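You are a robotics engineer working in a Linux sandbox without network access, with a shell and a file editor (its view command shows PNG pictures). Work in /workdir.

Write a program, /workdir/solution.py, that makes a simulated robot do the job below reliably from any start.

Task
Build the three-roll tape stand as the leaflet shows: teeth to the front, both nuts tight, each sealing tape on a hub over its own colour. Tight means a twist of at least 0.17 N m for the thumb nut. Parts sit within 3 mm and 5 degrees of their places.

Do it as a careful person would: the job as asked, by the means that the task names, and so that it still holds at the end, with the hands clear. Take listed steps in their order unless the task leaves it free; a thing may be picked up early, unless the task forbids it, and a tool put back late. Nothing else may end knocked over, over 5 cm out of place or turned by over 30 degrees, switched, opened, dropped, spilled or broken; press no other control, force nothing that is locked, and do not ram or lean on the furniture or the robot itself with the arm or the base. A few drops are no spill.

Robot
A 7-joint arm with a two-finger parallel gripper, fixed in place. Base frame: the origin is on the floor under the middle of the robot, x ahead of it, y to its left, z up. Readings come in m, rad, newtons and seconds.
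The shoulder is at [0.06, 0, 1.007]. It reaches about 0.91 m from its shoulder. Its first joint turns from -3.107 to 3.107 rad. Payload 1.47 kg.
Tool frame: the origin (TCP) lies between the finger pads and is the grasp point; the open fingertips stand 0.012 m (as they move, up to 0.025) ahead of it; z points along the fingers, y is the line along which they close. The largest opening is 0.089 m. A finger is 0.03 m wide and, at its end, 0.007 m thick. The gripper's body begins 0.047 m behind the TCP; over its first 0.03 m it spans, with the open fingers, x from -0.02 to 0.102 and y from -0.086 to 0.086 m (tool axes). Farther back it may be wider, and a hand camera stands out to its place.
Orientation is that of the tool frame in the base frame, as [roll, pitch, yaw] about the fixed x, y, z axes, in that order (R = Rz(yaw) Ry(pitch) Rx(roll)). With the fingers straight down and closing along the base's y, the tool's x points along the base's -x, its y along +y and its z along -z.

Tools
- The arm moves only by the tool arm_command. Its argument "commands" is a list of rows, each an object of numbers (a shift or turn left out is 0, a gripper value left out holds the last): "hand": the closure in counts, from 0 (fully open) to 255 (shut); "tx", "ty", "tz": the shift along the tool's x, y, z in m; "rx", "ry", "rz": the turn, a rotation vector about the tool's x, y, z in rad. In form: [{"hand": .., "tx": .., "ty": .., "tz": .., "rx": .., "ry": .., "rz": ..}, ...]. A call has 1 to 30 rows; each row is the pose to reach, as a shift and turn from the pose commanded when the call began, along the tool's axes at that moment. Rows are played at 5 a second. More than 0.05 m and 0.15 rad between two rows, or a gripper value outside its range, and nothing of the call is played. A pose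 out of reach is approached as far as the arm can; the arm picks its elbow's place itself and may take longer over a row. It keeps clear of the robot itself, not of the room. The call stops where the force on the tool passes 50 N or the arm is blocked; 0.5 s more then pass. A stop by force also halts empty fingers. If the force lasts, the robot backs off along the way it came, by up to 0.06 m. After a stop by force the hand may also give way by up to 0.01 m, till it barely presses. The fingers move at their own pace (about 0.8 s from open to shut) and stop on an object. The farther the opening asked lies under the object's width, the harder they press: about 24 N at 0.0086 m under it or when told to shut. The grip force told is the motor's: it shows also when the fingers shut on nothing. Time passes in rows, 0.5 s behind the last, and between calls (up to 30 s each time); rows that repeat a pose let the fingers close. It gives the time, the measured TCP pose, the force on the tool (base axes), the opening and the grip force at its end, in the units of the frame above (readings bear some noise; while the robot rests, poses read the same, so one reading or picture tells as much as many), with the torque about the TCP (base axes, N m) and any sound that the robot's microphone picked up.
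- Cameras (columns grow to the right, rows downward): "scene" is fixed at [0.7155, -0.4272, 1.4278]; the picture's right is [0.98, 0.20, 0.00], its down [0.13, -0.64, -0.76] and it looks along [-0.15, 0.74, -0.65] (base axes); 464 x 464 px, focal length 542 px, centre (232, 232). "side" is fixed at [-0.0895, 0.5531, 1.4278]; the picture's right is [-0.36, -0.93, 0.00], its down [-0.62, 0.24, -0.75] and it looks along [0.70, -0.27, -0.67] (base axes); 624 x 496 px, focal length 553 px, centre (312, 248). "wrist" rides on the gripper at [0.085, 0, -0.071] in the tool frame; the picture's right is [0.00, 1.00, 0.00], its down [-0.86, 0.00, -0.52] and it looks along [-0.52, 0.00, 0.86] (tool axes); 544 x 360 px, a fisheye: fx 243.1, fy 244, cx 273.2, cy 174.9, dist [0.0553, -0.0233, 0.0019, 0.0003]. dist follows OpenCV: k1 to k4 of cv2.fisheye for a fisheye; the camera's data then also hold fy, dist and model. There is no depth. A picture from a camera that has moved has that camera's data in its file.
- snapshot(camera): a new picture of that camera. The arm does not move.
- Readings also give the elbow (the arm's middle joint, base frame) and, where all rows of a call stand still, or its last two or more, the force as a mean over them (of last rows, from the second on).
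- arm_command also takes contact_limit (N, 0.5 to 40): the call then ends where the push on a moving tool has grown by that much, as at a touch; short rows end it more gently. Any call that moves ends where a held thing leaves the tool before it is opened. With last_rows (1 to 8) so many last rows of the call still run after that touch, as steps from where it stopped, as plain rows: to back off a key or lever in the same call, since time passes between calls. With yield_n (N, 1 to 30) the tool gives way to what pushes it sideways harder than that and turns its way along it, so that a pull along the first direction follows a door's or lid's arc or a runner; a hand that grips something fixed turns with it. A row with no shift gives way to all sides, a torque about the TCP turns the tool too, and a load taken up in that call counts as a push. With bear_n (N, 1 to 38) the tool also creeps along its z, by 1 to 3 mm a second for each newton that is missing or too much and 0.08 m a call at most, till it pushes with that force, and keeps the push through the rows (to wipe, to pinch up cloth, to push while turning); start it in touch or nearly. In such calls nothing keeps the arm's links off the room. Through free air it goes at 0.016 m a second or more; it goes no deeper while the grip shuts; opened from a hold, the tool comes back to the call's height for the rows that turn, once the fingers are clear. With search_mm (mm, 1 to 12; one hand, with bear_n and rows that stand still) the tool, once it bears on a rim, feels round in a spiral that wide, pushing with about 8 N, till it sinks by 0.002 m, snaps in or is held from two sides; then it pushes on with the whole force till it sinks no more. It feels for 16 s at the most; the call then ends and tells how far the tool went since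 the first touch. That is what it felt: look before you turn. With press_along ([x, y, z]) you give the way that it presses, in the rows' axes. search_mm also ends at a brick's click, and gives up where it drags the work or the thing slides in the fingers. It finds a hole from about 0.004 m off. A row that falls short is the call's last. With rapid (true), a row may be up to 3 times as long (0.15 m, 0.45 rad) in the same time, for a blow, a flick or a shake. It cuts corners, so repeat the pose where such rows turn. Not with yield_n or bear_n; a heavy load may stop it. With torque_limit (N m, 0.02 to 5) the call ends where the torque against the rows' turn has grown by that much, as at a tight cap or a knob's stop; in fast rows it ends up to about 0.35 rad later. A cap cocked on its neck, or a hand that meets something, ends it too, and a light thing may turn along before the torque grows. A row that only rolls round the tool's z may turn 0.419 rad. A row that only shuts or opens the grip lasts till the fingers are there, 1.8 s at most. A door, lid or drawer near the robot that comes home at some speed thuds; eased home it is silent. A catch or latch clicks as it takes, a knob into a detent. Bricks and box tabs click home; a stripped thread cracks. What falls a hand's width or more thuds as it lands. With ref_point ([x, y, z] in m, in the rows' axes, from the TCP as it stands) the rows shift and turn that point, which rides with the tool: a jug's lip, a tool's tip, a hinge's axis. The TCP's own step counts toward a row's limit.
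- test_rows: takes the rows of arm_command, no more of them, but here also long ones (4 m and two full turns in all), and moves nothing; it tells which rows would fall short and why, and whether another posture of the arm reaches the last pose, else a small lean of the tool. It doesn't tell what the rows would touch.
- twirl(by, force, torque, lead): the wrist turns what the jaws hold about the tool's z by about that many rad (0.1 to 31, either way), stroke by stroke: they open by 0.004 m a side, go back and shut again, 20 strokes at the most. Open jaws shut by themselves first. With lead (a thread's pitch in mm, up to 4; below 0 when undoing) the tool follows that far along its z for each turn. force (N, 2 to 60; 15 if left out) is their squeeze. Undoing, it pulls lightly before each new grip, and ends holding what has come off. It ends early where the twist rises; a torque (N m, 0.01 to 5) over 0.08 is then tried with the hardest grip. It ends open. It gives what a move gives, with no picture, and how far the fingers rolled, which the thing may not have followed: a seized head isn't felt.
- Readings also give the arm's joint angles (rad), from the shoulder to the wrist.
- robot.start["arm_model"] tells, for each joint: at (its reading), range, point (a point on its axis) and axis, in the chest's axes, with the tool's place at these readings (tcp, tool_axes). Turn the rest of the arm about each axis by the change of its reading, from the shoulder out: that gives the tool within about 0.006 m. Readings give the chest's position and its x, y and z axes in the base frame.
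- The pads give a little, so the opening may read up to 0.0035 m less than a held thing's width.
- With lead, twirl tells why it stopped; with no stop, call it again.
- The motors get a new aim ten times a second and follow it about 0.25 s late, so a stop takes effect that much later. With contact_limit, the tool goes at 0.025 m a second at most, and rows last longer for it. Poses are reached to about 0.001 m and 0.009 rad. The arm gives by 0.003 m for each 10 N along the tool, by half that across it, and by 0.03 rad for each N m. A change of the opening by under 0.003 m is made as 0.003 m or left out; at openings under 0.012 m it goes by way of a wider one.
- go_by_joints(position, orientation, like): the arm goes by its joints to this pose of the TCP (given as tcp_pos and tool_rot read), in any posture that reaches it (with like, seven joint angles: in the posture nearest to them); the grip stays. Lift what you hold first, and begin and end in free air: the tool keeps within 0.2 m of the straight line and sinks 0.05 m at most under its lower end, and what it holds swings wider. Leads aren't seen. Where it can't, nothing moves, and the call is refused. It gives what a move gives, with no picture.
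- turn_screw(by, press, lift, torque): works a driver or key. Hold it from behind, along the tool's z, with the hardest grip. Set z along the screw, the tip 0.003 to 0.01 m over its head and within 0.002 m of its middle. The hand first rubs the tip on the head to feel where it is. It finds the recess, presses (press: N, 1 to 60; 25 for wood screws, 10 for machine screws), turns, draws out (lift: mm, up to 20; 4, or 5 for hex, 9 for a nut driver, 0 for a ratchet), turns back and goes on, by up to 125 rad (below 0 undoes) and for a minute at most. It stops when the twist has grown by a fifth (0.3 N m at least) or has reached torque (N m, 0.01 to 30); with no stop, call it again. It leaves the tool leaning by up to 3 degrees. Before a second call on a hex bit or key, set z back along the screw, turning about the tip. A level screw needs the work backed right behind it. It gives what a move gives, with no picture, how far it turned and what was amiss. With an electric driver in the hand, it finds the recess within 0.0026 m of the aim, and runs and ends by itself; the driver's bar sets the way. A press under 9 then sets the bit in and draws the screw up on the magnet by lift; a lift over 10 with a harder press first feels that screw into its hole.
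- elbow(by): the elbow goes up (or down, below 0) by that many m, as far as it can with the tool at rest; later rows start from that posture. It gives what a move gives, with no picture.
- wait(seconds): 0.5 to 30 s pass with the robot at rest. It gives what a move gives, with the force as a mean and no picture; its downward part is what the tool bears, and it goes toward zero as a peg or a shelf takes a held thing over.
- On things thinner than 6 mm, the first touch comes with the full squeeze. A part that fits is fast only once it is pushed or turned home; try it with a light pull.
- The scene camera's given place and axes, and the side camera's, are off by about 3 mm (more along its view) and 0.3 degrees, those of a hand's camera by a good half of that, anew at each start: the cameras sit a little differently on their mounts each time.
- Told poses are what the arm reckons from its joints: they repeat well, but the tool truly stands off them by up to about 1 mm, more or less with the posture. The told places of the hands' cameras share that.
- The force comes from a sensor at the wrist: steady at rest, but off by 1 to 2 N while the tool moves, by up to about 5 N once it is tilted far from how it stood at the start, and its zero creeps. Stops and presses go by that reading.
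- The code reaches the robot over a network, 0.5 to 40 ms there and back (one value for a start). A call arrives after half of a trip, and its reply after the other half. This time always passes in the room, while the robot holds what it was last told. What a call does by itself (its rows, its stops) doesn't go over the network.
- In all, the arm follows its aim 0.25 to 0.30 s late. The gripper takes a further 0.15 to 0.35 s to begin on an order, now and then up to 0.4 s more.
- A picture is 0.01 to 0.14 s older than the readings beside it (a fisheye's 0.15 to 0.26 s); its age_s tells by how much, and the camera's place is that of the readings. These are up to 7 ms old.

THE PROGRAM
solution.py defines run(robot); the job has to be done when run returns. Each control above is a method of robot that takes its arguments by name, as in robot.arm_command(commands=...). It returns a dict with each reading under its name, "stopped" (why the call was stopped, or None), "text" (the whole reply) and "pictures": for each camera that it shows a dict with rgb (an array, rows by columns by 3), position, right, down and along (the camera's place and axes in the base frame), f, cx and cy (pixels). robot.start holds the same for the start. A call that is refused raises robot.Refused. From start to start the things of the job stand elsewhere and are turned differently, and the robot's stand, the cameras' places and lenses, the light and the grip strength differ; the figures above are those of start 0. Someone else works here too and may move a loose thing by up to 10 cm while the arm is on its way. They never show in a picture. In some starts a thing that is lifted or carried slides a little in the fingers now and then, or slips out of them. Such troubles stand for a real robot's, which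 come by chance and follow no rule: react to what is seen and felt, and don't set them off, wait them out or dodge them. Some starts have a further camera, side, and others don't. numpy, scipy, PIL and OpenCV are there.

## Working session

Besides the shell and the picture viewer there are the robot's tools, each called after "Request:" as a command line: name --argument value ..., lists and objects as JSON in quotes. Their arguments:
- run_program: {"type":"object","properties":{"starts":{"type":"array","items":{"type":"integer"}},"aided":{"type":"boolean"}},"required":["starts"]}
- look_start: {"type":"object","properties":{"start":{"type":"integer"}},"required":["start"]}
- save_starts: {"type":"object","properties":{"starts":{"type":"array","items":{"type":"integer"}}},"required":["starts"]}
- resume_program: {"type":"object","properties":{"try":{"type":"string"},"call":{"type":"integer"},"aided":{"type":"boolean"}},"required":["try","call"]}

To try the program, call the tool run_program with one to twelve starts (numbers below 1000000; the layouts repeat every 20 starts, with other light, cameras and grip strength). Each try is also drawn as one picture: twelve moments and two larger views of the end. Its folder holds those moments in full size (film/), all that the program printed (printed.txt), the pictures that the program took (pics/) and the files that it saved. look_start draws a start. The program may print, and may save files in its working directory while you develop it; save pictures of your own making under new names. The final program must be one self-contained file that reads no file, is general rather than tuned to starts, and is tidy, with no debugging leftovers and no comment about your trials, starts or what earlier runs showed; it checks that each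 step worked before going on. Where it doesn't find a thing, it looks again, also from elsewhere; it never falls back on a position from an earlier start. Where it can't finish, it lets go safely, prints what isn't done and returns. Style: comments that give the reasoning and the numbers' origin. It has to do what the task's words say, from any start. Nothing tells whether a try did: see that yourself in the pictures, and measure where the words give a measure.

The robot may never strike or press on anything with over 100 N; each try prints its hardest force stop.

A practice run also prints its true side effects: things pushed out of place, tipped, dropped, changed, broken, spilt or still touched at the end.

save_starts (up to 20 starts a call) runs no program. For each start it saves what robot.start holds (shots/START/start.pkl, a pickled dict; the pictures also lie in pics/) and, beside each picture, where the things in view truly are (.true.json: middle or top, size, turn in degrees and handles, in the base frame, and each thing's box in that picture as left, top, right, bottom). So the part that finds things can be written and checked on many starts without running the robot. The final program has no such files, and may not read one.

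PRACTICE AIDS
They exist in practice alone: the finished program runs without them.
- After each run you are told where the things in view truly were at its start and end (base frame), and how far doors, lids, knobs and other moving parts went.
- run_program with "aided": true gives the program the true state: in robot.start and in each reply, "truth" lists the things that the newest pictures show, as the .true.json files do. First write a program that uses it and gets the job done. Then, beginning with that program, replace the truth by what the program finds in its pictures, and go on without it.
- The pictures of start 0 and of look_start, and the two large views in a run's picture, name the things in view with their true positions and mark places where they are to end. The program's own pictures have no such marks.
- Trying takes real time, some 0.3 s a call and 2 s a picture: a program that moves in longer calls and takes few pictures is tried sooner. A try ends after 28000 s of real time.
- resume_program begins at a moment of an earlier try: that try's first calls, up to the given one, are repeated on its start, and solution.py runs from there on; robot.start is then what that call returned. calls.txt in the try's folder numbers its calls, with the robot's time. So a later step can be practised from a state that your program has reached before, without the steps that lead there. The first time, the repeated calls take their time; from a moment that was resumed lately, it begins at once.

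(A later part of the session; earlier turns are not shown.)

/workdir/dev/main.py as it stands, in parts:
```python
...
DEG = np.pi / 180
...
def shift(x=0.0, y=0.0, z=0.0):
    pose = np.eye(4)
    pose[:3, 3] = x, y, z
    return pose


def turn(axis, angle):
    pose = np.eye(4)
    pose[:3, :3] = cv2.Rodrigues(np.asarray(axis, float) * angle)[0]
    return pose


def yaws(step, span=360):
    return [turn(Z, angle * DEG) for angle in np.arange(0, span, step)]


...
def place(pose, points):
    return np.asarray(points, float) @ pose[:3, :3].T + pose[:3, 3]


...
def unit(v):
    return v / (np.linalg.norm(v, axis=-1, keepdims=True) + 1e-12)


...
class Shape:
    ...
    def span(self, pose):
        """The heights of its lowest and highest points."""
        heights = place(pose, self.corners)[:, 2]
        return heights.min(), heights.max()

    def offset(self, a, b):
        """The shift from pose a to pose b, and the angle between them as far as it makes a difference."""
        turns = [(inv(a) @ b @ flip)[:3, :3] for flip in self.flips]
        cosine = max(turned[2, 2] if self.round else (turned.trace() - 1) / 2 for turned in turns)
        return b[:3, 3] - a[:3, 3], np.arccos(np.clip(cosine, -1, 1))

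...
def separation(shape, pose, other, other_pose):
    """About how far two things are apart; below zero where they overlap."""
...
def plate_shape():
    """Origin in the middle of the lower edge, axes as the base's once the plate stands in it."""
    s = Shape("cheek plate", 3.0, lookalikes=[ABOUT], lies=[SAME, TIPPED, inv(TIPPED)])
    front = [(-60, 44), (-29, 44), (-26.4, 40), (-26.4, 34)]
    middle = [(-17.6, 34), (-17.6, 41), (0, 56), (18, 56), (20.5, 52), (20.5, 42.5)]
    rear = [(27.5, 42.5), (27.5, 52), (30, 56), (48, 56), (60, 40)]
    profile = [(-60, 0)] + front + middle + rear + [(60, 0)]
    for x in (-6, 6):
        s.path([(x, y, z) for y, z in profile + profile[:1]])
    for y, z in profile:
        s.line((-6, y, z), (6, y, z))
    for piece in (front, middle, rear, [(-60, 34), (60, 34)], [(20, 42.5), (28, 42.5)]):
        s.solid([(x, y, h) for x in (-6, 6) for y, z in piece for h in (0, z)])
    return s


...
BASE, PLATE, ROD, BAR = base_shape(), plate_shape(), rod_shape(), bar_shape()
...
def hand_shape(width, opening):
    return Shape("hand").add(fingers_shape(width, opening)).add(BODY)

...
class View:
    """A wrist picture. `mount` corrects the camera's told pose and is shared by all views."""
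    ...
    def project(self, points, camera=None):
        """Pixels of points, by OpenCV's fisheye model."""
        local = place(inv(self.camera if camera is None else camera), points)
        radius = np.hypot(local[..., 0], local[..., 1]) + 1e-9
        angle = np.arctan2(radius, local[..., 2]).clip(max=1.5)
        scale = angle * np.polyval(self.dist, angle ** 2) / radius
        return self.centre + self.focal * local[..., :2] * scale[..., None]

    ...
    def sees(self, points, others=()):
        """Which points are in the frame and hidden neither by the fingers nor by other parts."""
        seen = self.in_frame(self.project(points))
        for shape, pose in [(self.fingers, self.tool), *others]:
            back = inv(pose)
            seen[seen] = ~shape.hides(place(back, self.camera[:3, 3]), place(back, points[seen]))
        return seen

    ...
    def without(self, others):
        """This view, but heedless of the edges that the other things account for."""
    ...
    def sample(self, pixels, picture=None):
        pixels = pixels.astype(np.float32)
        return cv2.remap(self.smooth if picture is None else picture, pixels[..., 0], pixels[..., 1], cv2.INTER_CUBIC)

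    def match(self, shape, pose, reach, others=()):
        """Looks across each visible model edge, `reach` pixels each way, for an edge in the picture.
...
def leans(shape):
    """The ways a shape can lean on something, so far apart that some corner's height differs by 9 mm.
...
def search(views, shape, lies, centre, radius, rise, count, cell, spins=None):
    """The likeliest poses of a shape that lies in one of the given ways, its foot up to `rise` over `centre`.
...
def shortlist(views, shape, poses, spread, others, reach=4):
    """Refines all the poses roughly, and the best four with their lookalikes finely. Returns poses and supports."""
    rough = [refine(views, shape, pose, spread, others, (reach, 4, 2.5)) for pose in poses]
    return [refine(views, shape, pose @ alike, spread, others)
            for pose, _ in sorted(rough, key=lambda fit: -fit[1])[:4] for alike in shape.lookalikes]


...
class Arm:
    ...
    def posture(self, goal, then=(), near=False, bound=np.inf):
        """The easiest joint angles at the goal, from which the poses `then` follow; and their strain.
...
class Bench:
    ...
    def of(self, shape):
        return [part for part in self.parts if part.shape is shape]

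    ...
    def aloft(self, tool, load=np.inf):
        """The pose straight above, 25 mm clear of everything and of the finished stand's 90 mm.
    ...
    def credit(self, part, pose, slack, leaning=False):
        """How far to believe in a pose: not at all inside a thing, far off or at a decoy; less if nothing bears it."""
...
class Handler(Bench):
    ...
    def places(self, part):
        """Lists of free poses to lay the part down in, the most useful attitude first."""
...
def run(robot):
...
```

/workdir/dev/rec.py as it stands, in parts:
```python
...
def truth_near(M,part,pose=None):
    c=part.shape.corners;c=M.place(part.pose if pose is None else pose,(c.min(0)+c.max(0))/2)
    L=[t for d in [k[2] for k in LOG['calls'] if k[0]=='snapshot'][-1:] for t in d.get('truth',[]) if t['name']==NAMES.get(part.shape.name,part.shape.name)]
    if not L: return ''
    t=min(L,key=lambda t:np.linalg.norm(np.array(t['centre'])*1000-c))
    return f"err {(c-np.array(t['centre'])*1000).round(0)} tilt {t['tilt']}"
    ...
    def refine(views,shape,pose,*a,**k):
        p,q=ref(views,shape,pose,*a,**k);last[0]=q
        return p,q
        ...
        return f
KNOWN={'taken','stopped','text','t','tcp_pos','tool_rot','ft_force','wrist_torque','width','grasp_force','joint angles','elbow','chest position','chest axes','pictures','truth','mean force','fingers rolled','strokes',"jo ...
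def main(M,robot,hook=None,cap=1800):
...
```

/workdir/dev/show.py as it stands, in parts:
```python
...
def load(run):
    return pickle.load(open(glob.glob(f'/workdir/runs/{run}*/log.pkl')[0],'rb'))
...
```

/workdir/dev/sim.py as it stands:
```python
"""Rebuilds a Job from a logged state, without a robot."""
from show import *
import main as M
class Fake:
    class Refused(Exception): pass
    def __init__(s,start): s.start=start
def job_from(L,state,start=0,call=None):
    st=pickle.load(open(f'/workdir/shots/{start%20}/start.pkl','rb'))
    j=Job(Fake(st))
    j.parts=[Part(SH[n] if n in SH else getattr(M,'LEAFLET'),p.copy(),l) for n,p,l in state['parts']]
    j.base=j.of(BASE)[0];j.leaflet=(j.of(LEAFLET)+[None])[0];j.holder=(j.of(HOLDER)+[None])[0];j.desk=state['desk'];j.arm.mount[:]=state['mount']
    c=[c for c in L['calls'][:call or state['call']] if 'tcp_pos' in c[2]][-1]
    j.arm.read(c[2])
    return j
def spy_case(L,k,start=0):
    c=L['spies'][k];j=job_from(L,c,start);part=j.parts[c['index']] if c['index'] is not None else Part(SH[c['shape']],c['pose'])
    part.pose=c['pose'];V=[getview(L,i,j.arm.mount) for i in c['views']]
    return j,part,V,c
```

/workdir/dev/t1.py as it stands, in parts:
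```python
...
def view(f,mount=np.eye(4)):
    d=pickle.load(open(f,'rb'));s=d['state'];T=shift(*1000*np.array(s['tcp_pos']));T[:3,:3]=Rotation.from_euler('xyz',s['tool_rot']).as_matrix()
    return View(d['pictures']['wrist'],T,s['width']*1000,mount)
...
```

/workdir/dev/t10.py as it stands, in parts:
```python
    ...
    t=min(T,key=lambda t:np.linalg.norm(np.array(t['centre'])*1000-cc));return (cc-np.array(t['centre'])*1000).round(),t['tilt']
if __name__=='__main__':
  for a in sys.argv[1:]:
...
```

View /workdir/v/a.png

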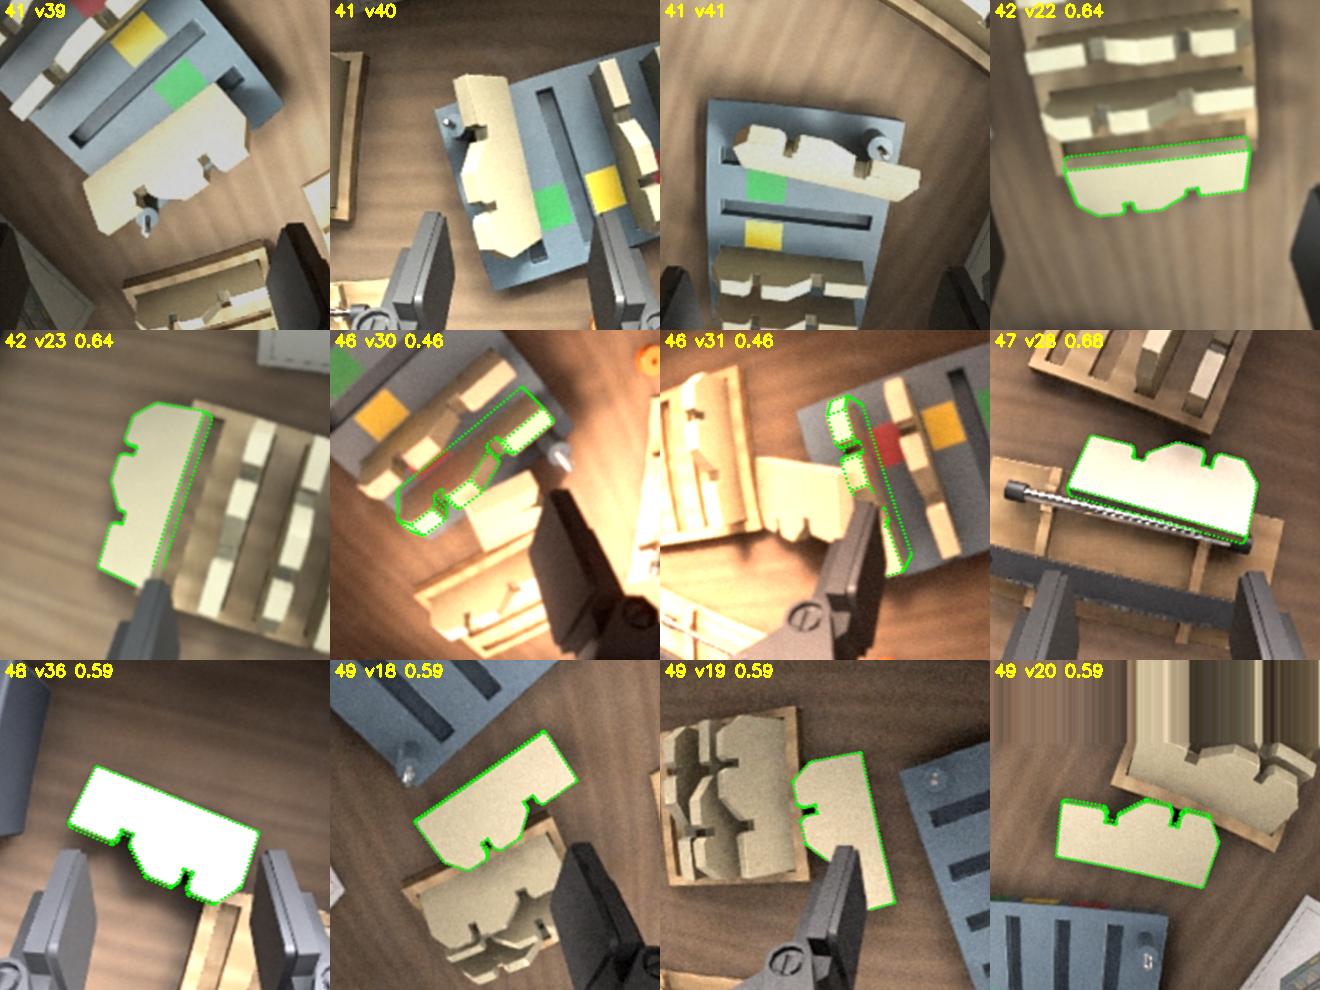

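```bash
cd /workdir/dev && cat > t11.py <<'E'
from sim import *
import time
L=load('023_start41');j,part,V,c=spy_case(L,8,41)
T=[t for k in [k for k in L['calls'] if k[0]=='snapshot'][40:41] for t in k[2]['truth'] if t['name']=='cheek plate'];print(T[2])
others=j.others(part);W=[v.without(others) for v in V]
# true pose by brute force
best=[]
for yaw in (142,142+180):
  for tilt in (34,-34):
    R=turn(Z,yaw*DEG)@turn(Y,tilt*DEG);p=shift(480,393,778)@R@shift(z=-28)
    best.append(refine(W,PLATE,p,(4,4,4,.1,.1,.1),others,(7,4,2.5,1.5,1.5)))
P,q=max(best,key=lambda f:f[1]);print([round(b[1],2) for b in best],P,j.credit(part,P,4,True),j.credit(part,P,9))
for lies,cell in [(PLATE.lies,3.0),(leans(PLATE),4.0)]:
    t=time.time();poses=search(W,PLATE,lies,np.array([*c['centre'][:2,3],j.desk]),160,70,300,cell)
    d=[min((np.linalg.norm(PLATE.offset(P,p@a)[0])+PLATE.offset(P,p@a)[1]*60) for a in PLATE.lookalikes) for p in poses]
    print(len(lies),time.time()-t,[(int(i),round(d[i])) for i in np.argsort(d)[:4]])
L=load('023_start45');j=job_from(L,L['states'][-1],45);part=[p for p in j.of(PLATE) if abs(p.pose[2,0])>.9][0]
print(part.pose,j.desk,j.leaflet and j.leaflet.pose)
for g in j.handling[PLATE].turning:
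    tool=part.pose@g.pose
    if tool[2,2]<-.85 and abs(tool[2,1])<.72:
        h=hand_shape(g.width,g.opening);print(g.width,'%.2f'%g.cost,tool[2,:3],'desk %.1f'%(h.span(tool)[0]-j.desk),[(s.name,round(separation(h,tool,s,p))) for s,p in j.others(part) if separation(h,tool,s,p)<3],j.arm.posture(j.aloft(tool,730),[tool])[1])
print([len(e) for e in j.places(part)])
print([(i,c[2]['ft_force']) for i,c in enumerate(L['calls'][70:90]) if 'ft_force' in c[2]])
E
python t11.py
```

```text
{'name': 'cheek plate', 'centre': [0.48, 0.393, 0.778], 'size': [0.012, 0.12, 0.056], 'yaw': 142.0, 'tilt': 34, 'foot_top_z': [0.748, 0.809]}
[np.float64(0.62), np.float64(0.12), np.float64(0.11), np.float64(0.3)] [[ -0.66  -0.59  -0.47 492.99]
 [  0.52  -0.81   0.28 385.11]
 [ -0.54  -0.06   0.84 754.73]
 [  0.     0.     0.     1.  ]] 1.0 1.0
3 2.152517318725586 [(100, 67), (207, 93), (216, 94), (44, 98)]
94 6.51323938369751 [(212, 30), (164, 78), (248, 97), (213, 124)]
[[ -0.    -1.    -0.08 522.06]
 [ -0.     0.08  -1.   466.91]
 [  1.    -0.    -0.   735.05]
 [  0.     0.     0.     1.  ]] 729.681789243586 [[  0.81   0.58   0.   676.85]
 [ -0.58   0.81   0.   454.81]
 [  0.     0.     1.   729.31]
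 [  0.     0.     0.     1.  ]]
56 0.00 [-0.  0. -1.] desk -6.6 [('base', -6), ('cheek plate', -13), ('cheek plate', 1)] 9.27021691268426e-12
56 0.33 [-0.  0. -1.] desk -2.6 [('base', -9), ('cheek plate', -13)] 7.986594485312418e-12
56 0.33 [-0.  0. -1.] desk -2.6 [('base', -4), ('cheek plate', -10), ('cheek plate', 3)] 1.066157168400026e-11
56 0.58 [-0.  0. -1.] desk 0.4 [('base', -6), ('cheek plate', -9)] 9.27021691268426e-12
56 0.71 [-0.  0. -1.] desk 1.9 [('base', -9), ('cheek plate', -11)] 7.216801400320055e-12
56 0.71 [-0.  0. -1.] desk 1.9 [('base', -2), ('cheek plate', -7), ('cheek plate', 0)] 1.1614604505608018e-11
56 0.00 [ 0.26  0.   -0.97] desk -10.1 [('base', -6), ('cheek plate', -8), ('cheek plate', -2)] 0.11954850169582176
56 0.33 [ 0.26  0.   -0.97] desk -4.4 [('base', -8), ('cheek plate', -9), ('cheek plate', 2)] 0.10979656499171787
56 0.33 [ 0.26  0.   -0.97] desk -8.1 [('base', -3), ('cheek plate', -3), ('cheek plate', -6)] 0.12539472347231262
56 0.58 [ 0.26  0.   -0.97] desk -3.3 [('base', -6), ('cheek plate', -6), ('cheek plate', -4)] 0.11634864890270771
56 0.71 [ 0.26  0.   -0.97] desk 1.1 [('base', -5), ('cheek plate', -7)] 0.10263172638517659
56 0.71 [ 0.26  0.   -0.97] desk -4.9 [('base', -1), ('cheek plate', 1), ('cheek plate', -3)] 0.1280232257733484
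56 0.00 [ 0.5   0.   -0.87] desk -12.5 [('base', -6), ('cheek plate', -1), ('cheek plate', -6)] inf
56 0.33 [ 0.5   0.   -0.87] desk -5.6 [('base', -5), ('cheek plate', -4), ('cheek plate', -6)] inf
56 0.33 [ 0.5   0.   -0.87] desk -12.6 [('base', -3), ('cheek plate', -6)] inf
56 0.58 [ 0.5   0.   -0.87] desk -6.5 [('base', -4), ('cheek plate', 2), ('cheek plate', -5)] inf
56 0.71 [ 0.5   0.   -0.87] desk 0.6 [('base', -4), ('cheek plate', -2), ('cheek plate', -5)] inf
56 0.71 [ 0.5   0.   -0.87] desk -10.9 [('base', 0), ('cheek plate', -4)] inf
56 0.00 [-0.5   0.   -0.87] desk -12.5 [('base', -7), ('plate rack', -7), ('cheek plate', -6), ('cheek plate', -15)] 0.0936571431194484
56 0.33 [-0.5   0.   -0.87] desk -12.6 [('base', -10), ('plate rack', -7), ('cheek plate', -1), ('cheek plate', -15)] 0.0952994655503071
56 0.33 [-0.5   0.   -0.87] desk -5.6 [('base', -5), ('plate rack', -3), ('cheek plate', -9), ('cheek plate', -15)] 0.08998414717955978
56 0.58 [-0.5   0.   -0.87] desk -6.5 [('base', -7), ('plate rack', -4), ('cheek plate', -4), ('cheek plate', -15)] 0.09187030273102685
56 0.71 [-0.5   0.   -0.87] desk -10.9 [('base', -10), ('plate rack', -7), ('cheek plate', -16)] 0.09576685548203079
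56 0.71 [-0.5   0.   -0.87] desk 0.6 [('base', -4), ('plate rack', 2), ('cheek plate', -9), ('cheek plate', -15)] 0.0875643138939418
56 0.00 [-0.26  0.   -0.97] desk -10.1 [('base', -6), ('cheek plate', -14), ('cheek plate', -15)] 0.014944300421250632
56 0.33 [-0.26  0.   -0.97] desk -8.1 [('base', -8), ('cheek plate', -8), ('cheek plate', -15)] 0.01535795331209873
56 0.33 [-0.26  0.   -0.97] desk -4.4 [('base', -4), ('cheek plate', -14), ('cheek plate', -15)] 0.014087027805482516
56 0.58 [-0.26  0.   -0.97] desk -3.3 [('base', -7), ('cheek plate', -12), ('cheek plate', -12)] 0.014537905142969251
56 0.71 [-0.26  0.   -0.97] desk -4.9 [('base', -9), ('cheek plate', -4), ('cheek plate', -10)] 0.01549291418185672
56 0.71 [-0.26  0.   -0.97] desk 1.1 [('base', -3), ('cheek plate', -11), ('cheek plate', -10)] 0.013472078450618742
56 0.00 [ 0. -0. -1.] desk -6.6 [('base', -6), ('cheek plate', -13)] 7.837454153606362e-12
56 0.33 [ 0. -0. -1.] desk -2.6 [('base', -4), ('cheek plate', -10), ('cheek plate', 3)] 9.164942650350121e-12
56 0.33 [ 0. -0. -1.] desk -2.6 [('base', -9), ('cheek plate', -13)] 6.622687423059771e-12
56 0.58 [ 0. -0. -1.] desk 0.4 [('base', -6), ('cheek plate', -9)] 7.837454153606362e-12
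56 0.71 [ 0. -0. -1.] desk 1.9 [('base', -2), ('cheek plate', -7), ('cheek plate', 0)] 1.0079473067160045e-11
56 0.71 [ 0. -0. -1.] desk 1.9 [('base', -9), ('cheek plate', -11)] 5.899867871282152e-12
56 0.00 [ 0.26 -0.   -0.97] desk -10.1 [('base', -6), ('cheek plate', -14)] 0.014946877456570994
56 0.33 [ 0.26 -0.   -0.97] desk -4.4 [('base', -4), ('cheek plate', -14)] 0.0140894970998216
56 0.33 [ 0.26 -0.   -0.97] desk -8.1 [('base', -8), ('cheek plate', -8)] 0.015360524424914344
56 0.58 [ 0.26 -0.   -0.97] desk -3.3 [('base', -7), ('cheek plate', -12)] 0.01454038606136316
56 0.71 [ 0.26 -0.   -0.97] desk 1.1 [('base', -3), ('cheek plate', -11)] 0.013474456074047693
56 0.71 [ 0.26 -0.   -0.97] desk -4.9 [('base', -9), ('cheek plate', -4), ('cheek plate', -1)] 0.015495450387655369
56 0.00 [ 0.5  -0.   -0.87] desk -12.5 [('base', -7), ('cheek plate', -6), ('cheek plate', -5)] 0.09366399041895024
56 0.33 [ 0.5  -0.   -0.87] desk -5.6 [('base', -5), ('cheek plate', -9), ('cheek plate', 2)] 0.08999121710696792
56 0.33 [ 0.5  -0.   -0.87] desk -12.6 [('base', -10), ('cheek plate', -1), ('cheek plate', -12)] 0.09530593285741008
56 0.58 [ 0.5  -0.   -0.87] desk -6.5 [('base', -7), ('cheek plate', -4), ('cheek plate', -5)] 0.09187703616990303
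56 0.71 [ 0.5  -0.   -0.87] desk 0.6 [('base', -4), ('cheek plate', -9)] 0.08757140005536328
56 0.71 [ 0.5  -0.   -0.87] desk -10.9 [('base', -10), ('cheek plate', -16)] 0.09577304417524829
56 0.00 [-0.5  -0.   -0.87] desk -12.5 [('base', -6), ('cheek plate', -1), ('cheek plate', -6)] inf
56 0.33 [-0.5  -0.   -0.87] desk -12.6 [('base', -3), ('cheek plate', -6)] inf
56 0.33 [-0.5  -0.   -0.87] desk -5.6 [('base', -5), ('cheek plate', -4), ('cheek plate', -6)] inf
56 0.58 [-0.5  -0.   -0.87] desk -6.5 [('base', -4), ('cheek plate', 2), ('cheek plate', -5)] inf
56 0.71 [-0.5  -0.   -0.87] desk -10.9 [('base', 0), ('cheek plate', -4), ('leaflet', 2)] inf
56 0.71 [-0.5  -0.   -0.87] desk 0.6 [('base', -4), ('cheek plate', -2), ('cheek plate', -5)] inf
56 0.00 [-0.26 -0.   -0.97] desk -10.1 [('base', -6), ('cheek plate', -8), ('cheek plate', -2)] 0.003971120321119075
56 0.33 [-0.26 -0.   -0.97] desk -8.1 [('base', -3), ('cheek plate', -3), ('cheek plate', -6)] 0.0038195494972976113
56 0.33 [-0.26 -0.   -0.97] desk -4.4 [('base', -8), ('cheek plate', -9), ('cheek plate', 2)] 0.004044303197406964
56 0.58 [-0.26 -0.   -0.97] desk -3.3 [('base', -6), ('cheek plate', -6), ('cheek plate', -4)] 0.0039012872003288154
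56 0.71 [-0.26 -0.   -0.97] desk -4.9 [('base', -1), ('cheek plate', 1), ('cheek plate', -3)] 0.0037089003786604543
56 0.71 [-0.26 -0.   -0.97] desk 1.1 [('base', -5), ('cheek plate', -7)] 0.004069765925962272
[22, 36, 30, 8, 8]
[(0, [-0.5, 0.2, 0.3]), (1, [-0.4, -0.1, 0.3]), (2, [-0.1, 0.0, 0.0]), (4, [-0.6, 0.0, 0.2]), (5, [-0.7, 0.0, -0.2]), (6, [-0.1, 0.3, -0.1]), (7, [-0.1, 0.0, 0.2]), (9, [-0.5, 0.2, -0.2]), (10, [-0.7, 0.0, -0.1]), (11, [1.9, 0.4, 0.1]), (12, [1.0, -0.4, -0.3]), (13, [-0.2, -0.4, 0.2]), (14, [-0.1, 0.2, 0.0]), (15, [-0.7, 0.3, 0.2]), (16, [-0.6, 0.1, 0.0]), (18, [-0.6, 0.0, -0.1]), (19, [-0.3, 0.0, -0.2])]
```

```bash
cd /workdir/dev && cat > cases.py <<'E'
"""Collects logged close searches with the true pose (fitted from the truth) as test cases for the search."""
from sim import *
def true_pose(j,part,V,t):
    sh=part.shape;others=j.others(part);c=np.array(t['centre'])*1000;mid=(sh.corners.min(0)+sh.corners.max(0))/2;P=[]
    for lean in leans(sh)+list(sh.lies):
        for al in sh.lookalikes:
            for yaw in yaws(12):
                P.append(shift(*c)@yaw@lean@al@shift(*-mid))
    if 'foot_top_z' in t:
        P=[p for p in P if abs(np.ptp(sh.span(p))-1000*np.ptp(t['foot_top_z']))<14] or P
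    if sh is not ROD and not sh.round: P=[p for p in P if abs(np.degrees(np.arccos(np.clip(p[2,2],-1,1)))-t['tilt'])<12] or P
    V1=[v.without(others) for v in V]
    def quick(p):
        w=np.concatenate([v.match(sh,p,4)[3] for v in V1]);return w.mean() if len(w) else 0
    if len(P)>1500: P=[P[i] for i in np.random.permutation(len(P))[:1500]]
    P=sorted(P,key=lambda p:-quick(p))[:40]
    F=shortlist(V1,sh,P,(2,2,2,.1,.1,.1),others,7);F=[f for f in F if np.linalg.norm(place(f[0],mid)-c)<4] or [(P[0],0)]
    return max(F,key=lambda f:f[1])
if __name__=='__main__':
  for a in sys.argv[1:]:
    run,k,*at=a.split(':');L=load(run);k=int(k)
    j,part,V,c=spy_case(L,k,int(run.split('start')[1]));sh=part.shape;mid=(sh.corners.min(0)+sh.corners.max(0))/2
    T=[t for q in [q for q in L['calls'] if q[0]=='snapshot'][c['views'][0]:c['views'][-1]+1] for t in q[2]['truth'] if t['name']==sh.name]
    ref=np.array(eval(at[0])) if at else place(c['found'][0],mid)
    t=min(T,key=lambda t:np.linalg.norm(np.array(t['centre'])*1000-ref))
    P,q=c['found'] if np.linalg.norm(np.array(t['centre'])*1000-place(c['found'][0],mid))<3 else true_pose(j,part,V,t)
    c=dict(c,true=P,q=q,run=run,k=k,V=[L['views'][i] for i in c['views']],last=[x for x in L['calls'][:c['call']] if 'tcp_pos' in x[2]][-1])
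    pickle.dump(c,open(f'cases/{run}_{k}.pkl','wb'));print(run,k,sh.name,t['centre'],t['tilt'],'%.2f'%q,flush=True)
def case(f):
    c=pickle.load(open(f,'rb'));j=job_from(dict(calls=[c['last']]),c,int(c['run'].split('start')[1]),1);part=j.parts[c['index']];part.pose=c['pose']
    return j,part,[View(d['picture'],d['tool'],d['width'],j.arm.mount) for d in c['V']],c
E
mkdir -p cases
(python cases.py 023_start40:7 023_start41:8:480,393,778 023_start42:6 023_start43:7 023_start43:9 023_start45:10 023_start46:6:434,355,772 023_start47:6 023_start48:7 > /tmp/a.txt 2>&1 & python cases.py 023_start49:6 023_start49:7 023_start49:8:428,582,762 022_start28:6 022_start28:13 022_start30:6 020_start33:8 020_start24:6 023_start44:8 023_start41:9:480,393,778 > /tmp/b.txt 2>&1; wait); cat /tmp/a.txt /tmp/b.txt | cut -c1-150
```

```text
023_start40 7 cheek plate [0.566, 0.411, 0.748] 98 0.67
023_start41 8 cheek plate [0.48, 0.393, 0.778] 34 0.62
023_start42 6 cheek plate [0.35, 0.601, 0.746] 112 0.64
023_start43 7 cheek plate [0.498, -0.06, 0.776] 20 0.58
023_start43 9 guide rod [0.443, -0.025, 0.75] 107 0.41
023_start45 10 cheek plate [0.52, 0.439, 0.736] 90 0.66
023_start46 6 cheek plate [0.434, 0.355, 0.772] 96 0.65
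023_start47 6 cheek plate [0.332, 0.405, 0.747] 114 0.61
023_start48 7 cheek plate [0.473, 0.609, 0.744] 71 0.62
023_start49 6 cheek plate [0.454, 0.515, 0.743] 74 0.59
023_start49 7 cheek plate [0.405, 0.6, 0.764] 14 0.56
023_start49 8 cheek plate [0.428, 0.582, 0.762] 35 0.61
022_start28 6 cheek plate [0.591, 0.457, 0.747] 90 0.63
022_start28 13 cheek plate [0.562, 0.331, 0.755] 90 0.66
022_start30 6 guide rod [0.178, 0.424, 0.753] 45 0.56
Traceback (most recent call last):
  File "/workdir/dev/cases.py", line 24, in <module>
    ref=np.array(eval(at[0])) if at else place(c['found'][0],mid)
                                               ~^^^^^^^^^
KeyError: 'found'
```

```bash
cd /workdir/dev && cat > t12.py <<'E'
from cases import *
import time
def rank(shape,P,poses):
    mid=shape.corners.mean(0);best=(999,0)
    for i,p in enumerate(poses):
        d=min(np.linalg.norm(place(p@a,mid)-place(P,mid))+shape.offset(P,p@a)[1]*40 for a in shape.lookalikes)
        if d<20: return i,round(d)
    return None
if __name__=='__main__':
  for f in sorted(glob.glob('cases/*.pkl'))[int(sys.argv[1])::2]:
    j,part,V,c=case(f);sh=part.shape;others=j.others(part);W=[v.without(others) for v in V];ctr=np.array([*c['centre'][:2,3],j.desk]);out=[]
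    for views,lies,cell,step in ((W,leans(sh),4.0,None),(W,leans(sh),4.0,5),(W,[l@a for l in leans(sh) for a in sh.lookalikes],4.0,None),(W,leans(sh),5.5,None),(V,leans(sh),4.0,None)):
        t=time.time();poses=search(views,sh,lies,ctr,160,70,150,cell,step and yaws(step));out.append(rank(sh,c['true'],poses))
    print(f[6:-4],sh.name,c['true'][2,:3],out,flush=True)
E
(python t12.py 0 > /tmp/a.txt 2>&1 & python t12.py 1 > /tmp/b.txt 2>&1; wait); sort /tmp/a.txt /tmp/b.txt | cut -c1-170
```

```text
022_start28_13 cheek plate [ 0.94 -0.33 -0.02] [(5, 4), (8, 4), (0, 14), (4, 16), (22, 4)]
022_start28_6 cheek plate [ 0.98 -0.18  0.01] [(0, 16), (0, 16), (0, 12), (0, 17), (0, 16)]
022_start30_6 guide rod [-1.    0.    0.04] [(65, 16), None, (65, 16), None, (107, 16)]
023_start40_7 cheek plate [-0.97 -0.18 -0.14] [(0, 15), (0, 15), (0, 7), (0, 15), (0, 15)]
023_start41_8 cheek plate [-0.54 -0.06  0.84] [None, None, None, None, None]
023_start42_6 cheek plate [ 0.93  0.01 -0.36] [(0, 3), (0, 18), (0, 3), (0, 19), (0, 3)]
023_start43_7 cheek plate [ 0.1  -0.33  0.94] [None, None, (21, 5), None, None]
023_start43_9 guide rod [-0.99 -0.   -0.14] [(2, 7), (5, 8), (2, 7), (45, 14), (7, 7)]
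023_start45_10 cheek plate [ 1. -0.  0.] [(0, 10), (0, 9), (0, 10), (0, 16), (0, 10)]
023_start46_6 cheek plate [ 0.8 -0.6 -0.1] [(68, 5), (45, 8), (3, 5), (121, 9), None]
023_start47_6 cheek plate [ 0.91  0.08 -0.4 ] [(0, 4), (0, 7), (0, 4), (5, 5), (0, 4)]
023_start48_7 cheek plate [-0.94 -0.01  0.33] [None, None, None, None, None]
023_start49_6 cheek plate [ 0.95 -0.    0.3 ] [(0, 17), (0, 17), (0, 17), (0, 17), (0, 17)]
023_start49_7 cheek plate [-0.23  0.    0.97] [None, None, None, None, None]
023_start49_8 cheek plate [0.58 0.   0.82] [(89, 18), (78, 12), (144, 18), None, (57, 18)]
```

```bash
cd /workdir/dev && cat > t13.py <<'E'
from cases import *
import time
def dirs():
    D=[(np.cos(a),np.sin(a),0) for a in np.arange(8)*np.pi/8]
    D+=[(np.cos(a)*np.cos(e),np.sin(a)*np.cos(e),np.sin(e)) for e,n in ((28*DEG,12),(58*DEG,8)) for a in np.arange(n)*2*np.pi/n]+[(0,0,1)]
    return np.array(D)
DIRS=dirs()
def image_edges(view,blur,faint=0.06):
    tone=np.log(view.smooth.clip(0)+25)
    if blur: tone=cv2.GaussianBlur(tone,(0,0),blur)
    dx,dy=(cv2.Sobel(tone,cv2.CV_32F,*o,scale=.125) for o in ((1,0),(0,1)))
    e=-((dx+1j*dy)**2).sum(2)/((dx*dx+dy*dy).sum(2)+faint**2)*view.heeded
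    return e
def volume(views,centre,half,layers,cell,others,mode,blur):
    t=np.arange(-half,half+1)*cell;P=centre+np.stack(np.meshgrid(np.arange(layers)*cell,t,t,indexing='ij')[::-1],-1)
    sh=P.shape[:3];P=P.reshape(-1,3);R=[];W=[]
    for v in views:
        e=image_edges(v,0);e=np.dstack([e.real,e.imag]).astype(np.float32);e=cv2.GaussianBlur(e,(0,0),blur)*(1+blur/2)
        px=v.project(P);seen=v.sees(P,others if 'o' in mode else ())
        s=v.sample(px.reshape(sh[0]*sh[1],-1,2),e).reshape(-1,2);s=(s[:,0]+1j*s[:,1])*seen
        J=[(v.project(P+a)-px)@(1,1j) for a in np.eye(3)]
        r=[]
        for d in DIRS:
            u=d[0]*J[0]+d[1]*J[1]+d[2]*J[2];r.append((s*np.conj(u*u)/(abs(u)**2+.05)).real.astype(np.float32))
        R.append(r);W.append(seen)
    R=np.array(R);W=np.array(W)
    if 'p' in mode:
        Rp=R.clip(0);out=np.sqrt((Rp.sum(0)**2-(Rp**2).sum(0)).clip(0)/6)*.7+.3*R.mean(0)
    else: out=R.sum(0)/(W.sum(0).clip(2))
    return (out*30).round().astype(np.int16)
def search2(views,shape,lies,centre,radius,rise,cell,others,mode='',blur=1.5,power=.5,peaks_n=3):
    size=int(shape.radius/cell)+2;half=int(radius/cell)+size;storeys=int(rise/cell)+1;side=2*half+1;T=[]
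    mid=shape.corners.mean(0)
    for lie in lies:
        lie=shift(z=-shape.span(lie)[0])@lie
        O=[shape.outline(place(inv(lie),1e5*unit(np.array(d)))) for d in (((0,0,1),) if 'w' not in mode else ((.6,0,1),(-.3,.5,1),(-.3,-.5,1)))]
        outline,directions=np.vstack([o[0] for o in O]),np.vstack([o[1] for o in O])
        for spin in yaws(min(2.2*cell/shape.radius/DEG,20)):
            rest=spin@lie;pts,tg=place(rest,outline),directions@rest[:3,:3].T
            x,y,z=np.round(pts/cell).astype(int).T;b=abs(tg@DIRS.T).argmax(1)
            e=np.unique(((z*side+y+size)*side+x+size)*32+b);T.append((rest,np.column_stack([e%32,e//32])))
    layers=max(e[:,1].max() for _,e in T)//side**2+storeys+2
    resp=volume(views,centre,half,layers,cell,others,mode,blur);found=[]
    for rest,entries in T:
        score=np.zeros(storeys*side*side,np.int16)
        for k,o in entries.tolist(): score+=resp[k,o:o+len(score)]
        score=score.reshape(storeys,side,side)[:,:-2*size,:-2*size];best=score.max(0)
        peaks=np.argwhere(best==cv2.dilate(best,np.ones((7,7))))
        for y,x in peaks[np.argsort(-best[tuple(peaks.T)])[:peaks_n]]:
            step=cell*np.array([x+size-half,y+size-half,score[:,y,x].argmax()]);found.append((best[y,x],len(entries),shift(*centre+step)@rest))
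    return found
def rank(j,part,P,found,power,lim=60):
    shape=part.shape;mid=shape.corners.mean(0);poses=[];n=0
    for s,N,p in sorted(found,key=lambda f:-f[0]/f[1]**power)[:3000]:
        d=min(np.linalg.norm(place(p@a,mid)-place(P,mid))+shape.offset(P,p@a)[1]*40 for a in shape.lookalikes)
        if d<16: return len(poses)
        if any(np.linalg.norm(place(p,mid)-place(o,mid))<10 and shape.offset(p,o)[1]<.35 for o in poses): continue
        if j.credit(part,p,9)==1: poses.append(p)
        if len(poses)>lim: break
    return None
if __name__=='__main__':
  for f in sorted(glob.glob('cases/*.pkl'))[int(sys.argv[1])::2]:
    if not any(k in f for k in ('41_8','43_7','46_6','48_7','49_7','49_8','30_6','43_9')): continue
    j,part,V,c=case(f);sh=part.shape;others=j.others(part);W=[v.without(others) for v in V];ctr=np.array([*c['centre'][:2,3],j.desk]);out=[]
    if '48_7' in f: ctr[:2]=480,560
    for kw in eval(sys.argv[2]):
        t=time.time();F=search2(W,sh,[l@a for l in leans(sh) for a in sh.lookalikes],ctr,110,64,4.0,others,**kw);t=time.time()-t;out.append([rank(j,part,c['true'],F,p) for p in (.5,.8)])
    print(f[6:-4],sh.name,out,'%.0fs'%t,flush=True)
E
A="[dict(),dict(mode='p'),dict(mode='w'),dict(blur=2.5)]"
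(timeout 570 python t13.py 0 "$A" > /tmp/a.txt 2>&1 & timeout 570 python t13.py 1 "$A" > /tmp/b.txt 2>&1; wait); sort /tmp/a.txt /tmp/b.txt | cut -c1-170
```

```text
022_start30_6 guide rod [[0, 0], [0, 0], [0, 0], [4, 3]] 4s
023_start41_8 cheek plate [[6, 7], [1, 1], [5, 4], [25, 29]] 20s
023_start43_7 cheek plate [[0, 0], [0, 0], [0, 0], [0, 0]] 21s
023_start43_9 guide rod [[0, 0], [0, 0], [0, 0], [0, 0]] 5s
023_start46_6 cheek plate [[0, 0], [0, 0], [0, 0], [0, 0]] 20s
023_start48_7 cheek plate [[0, 1], [0, 1], [0, 0], [0, 3]] 21s
023_start49_7 cheek plate [[2, 2], [2, 5], [2, 2], [2, 22]] 18s
023_start49_8 cheek plate [[0, 0], [0, 0], [0, 0], [0, 1]] 18s
```

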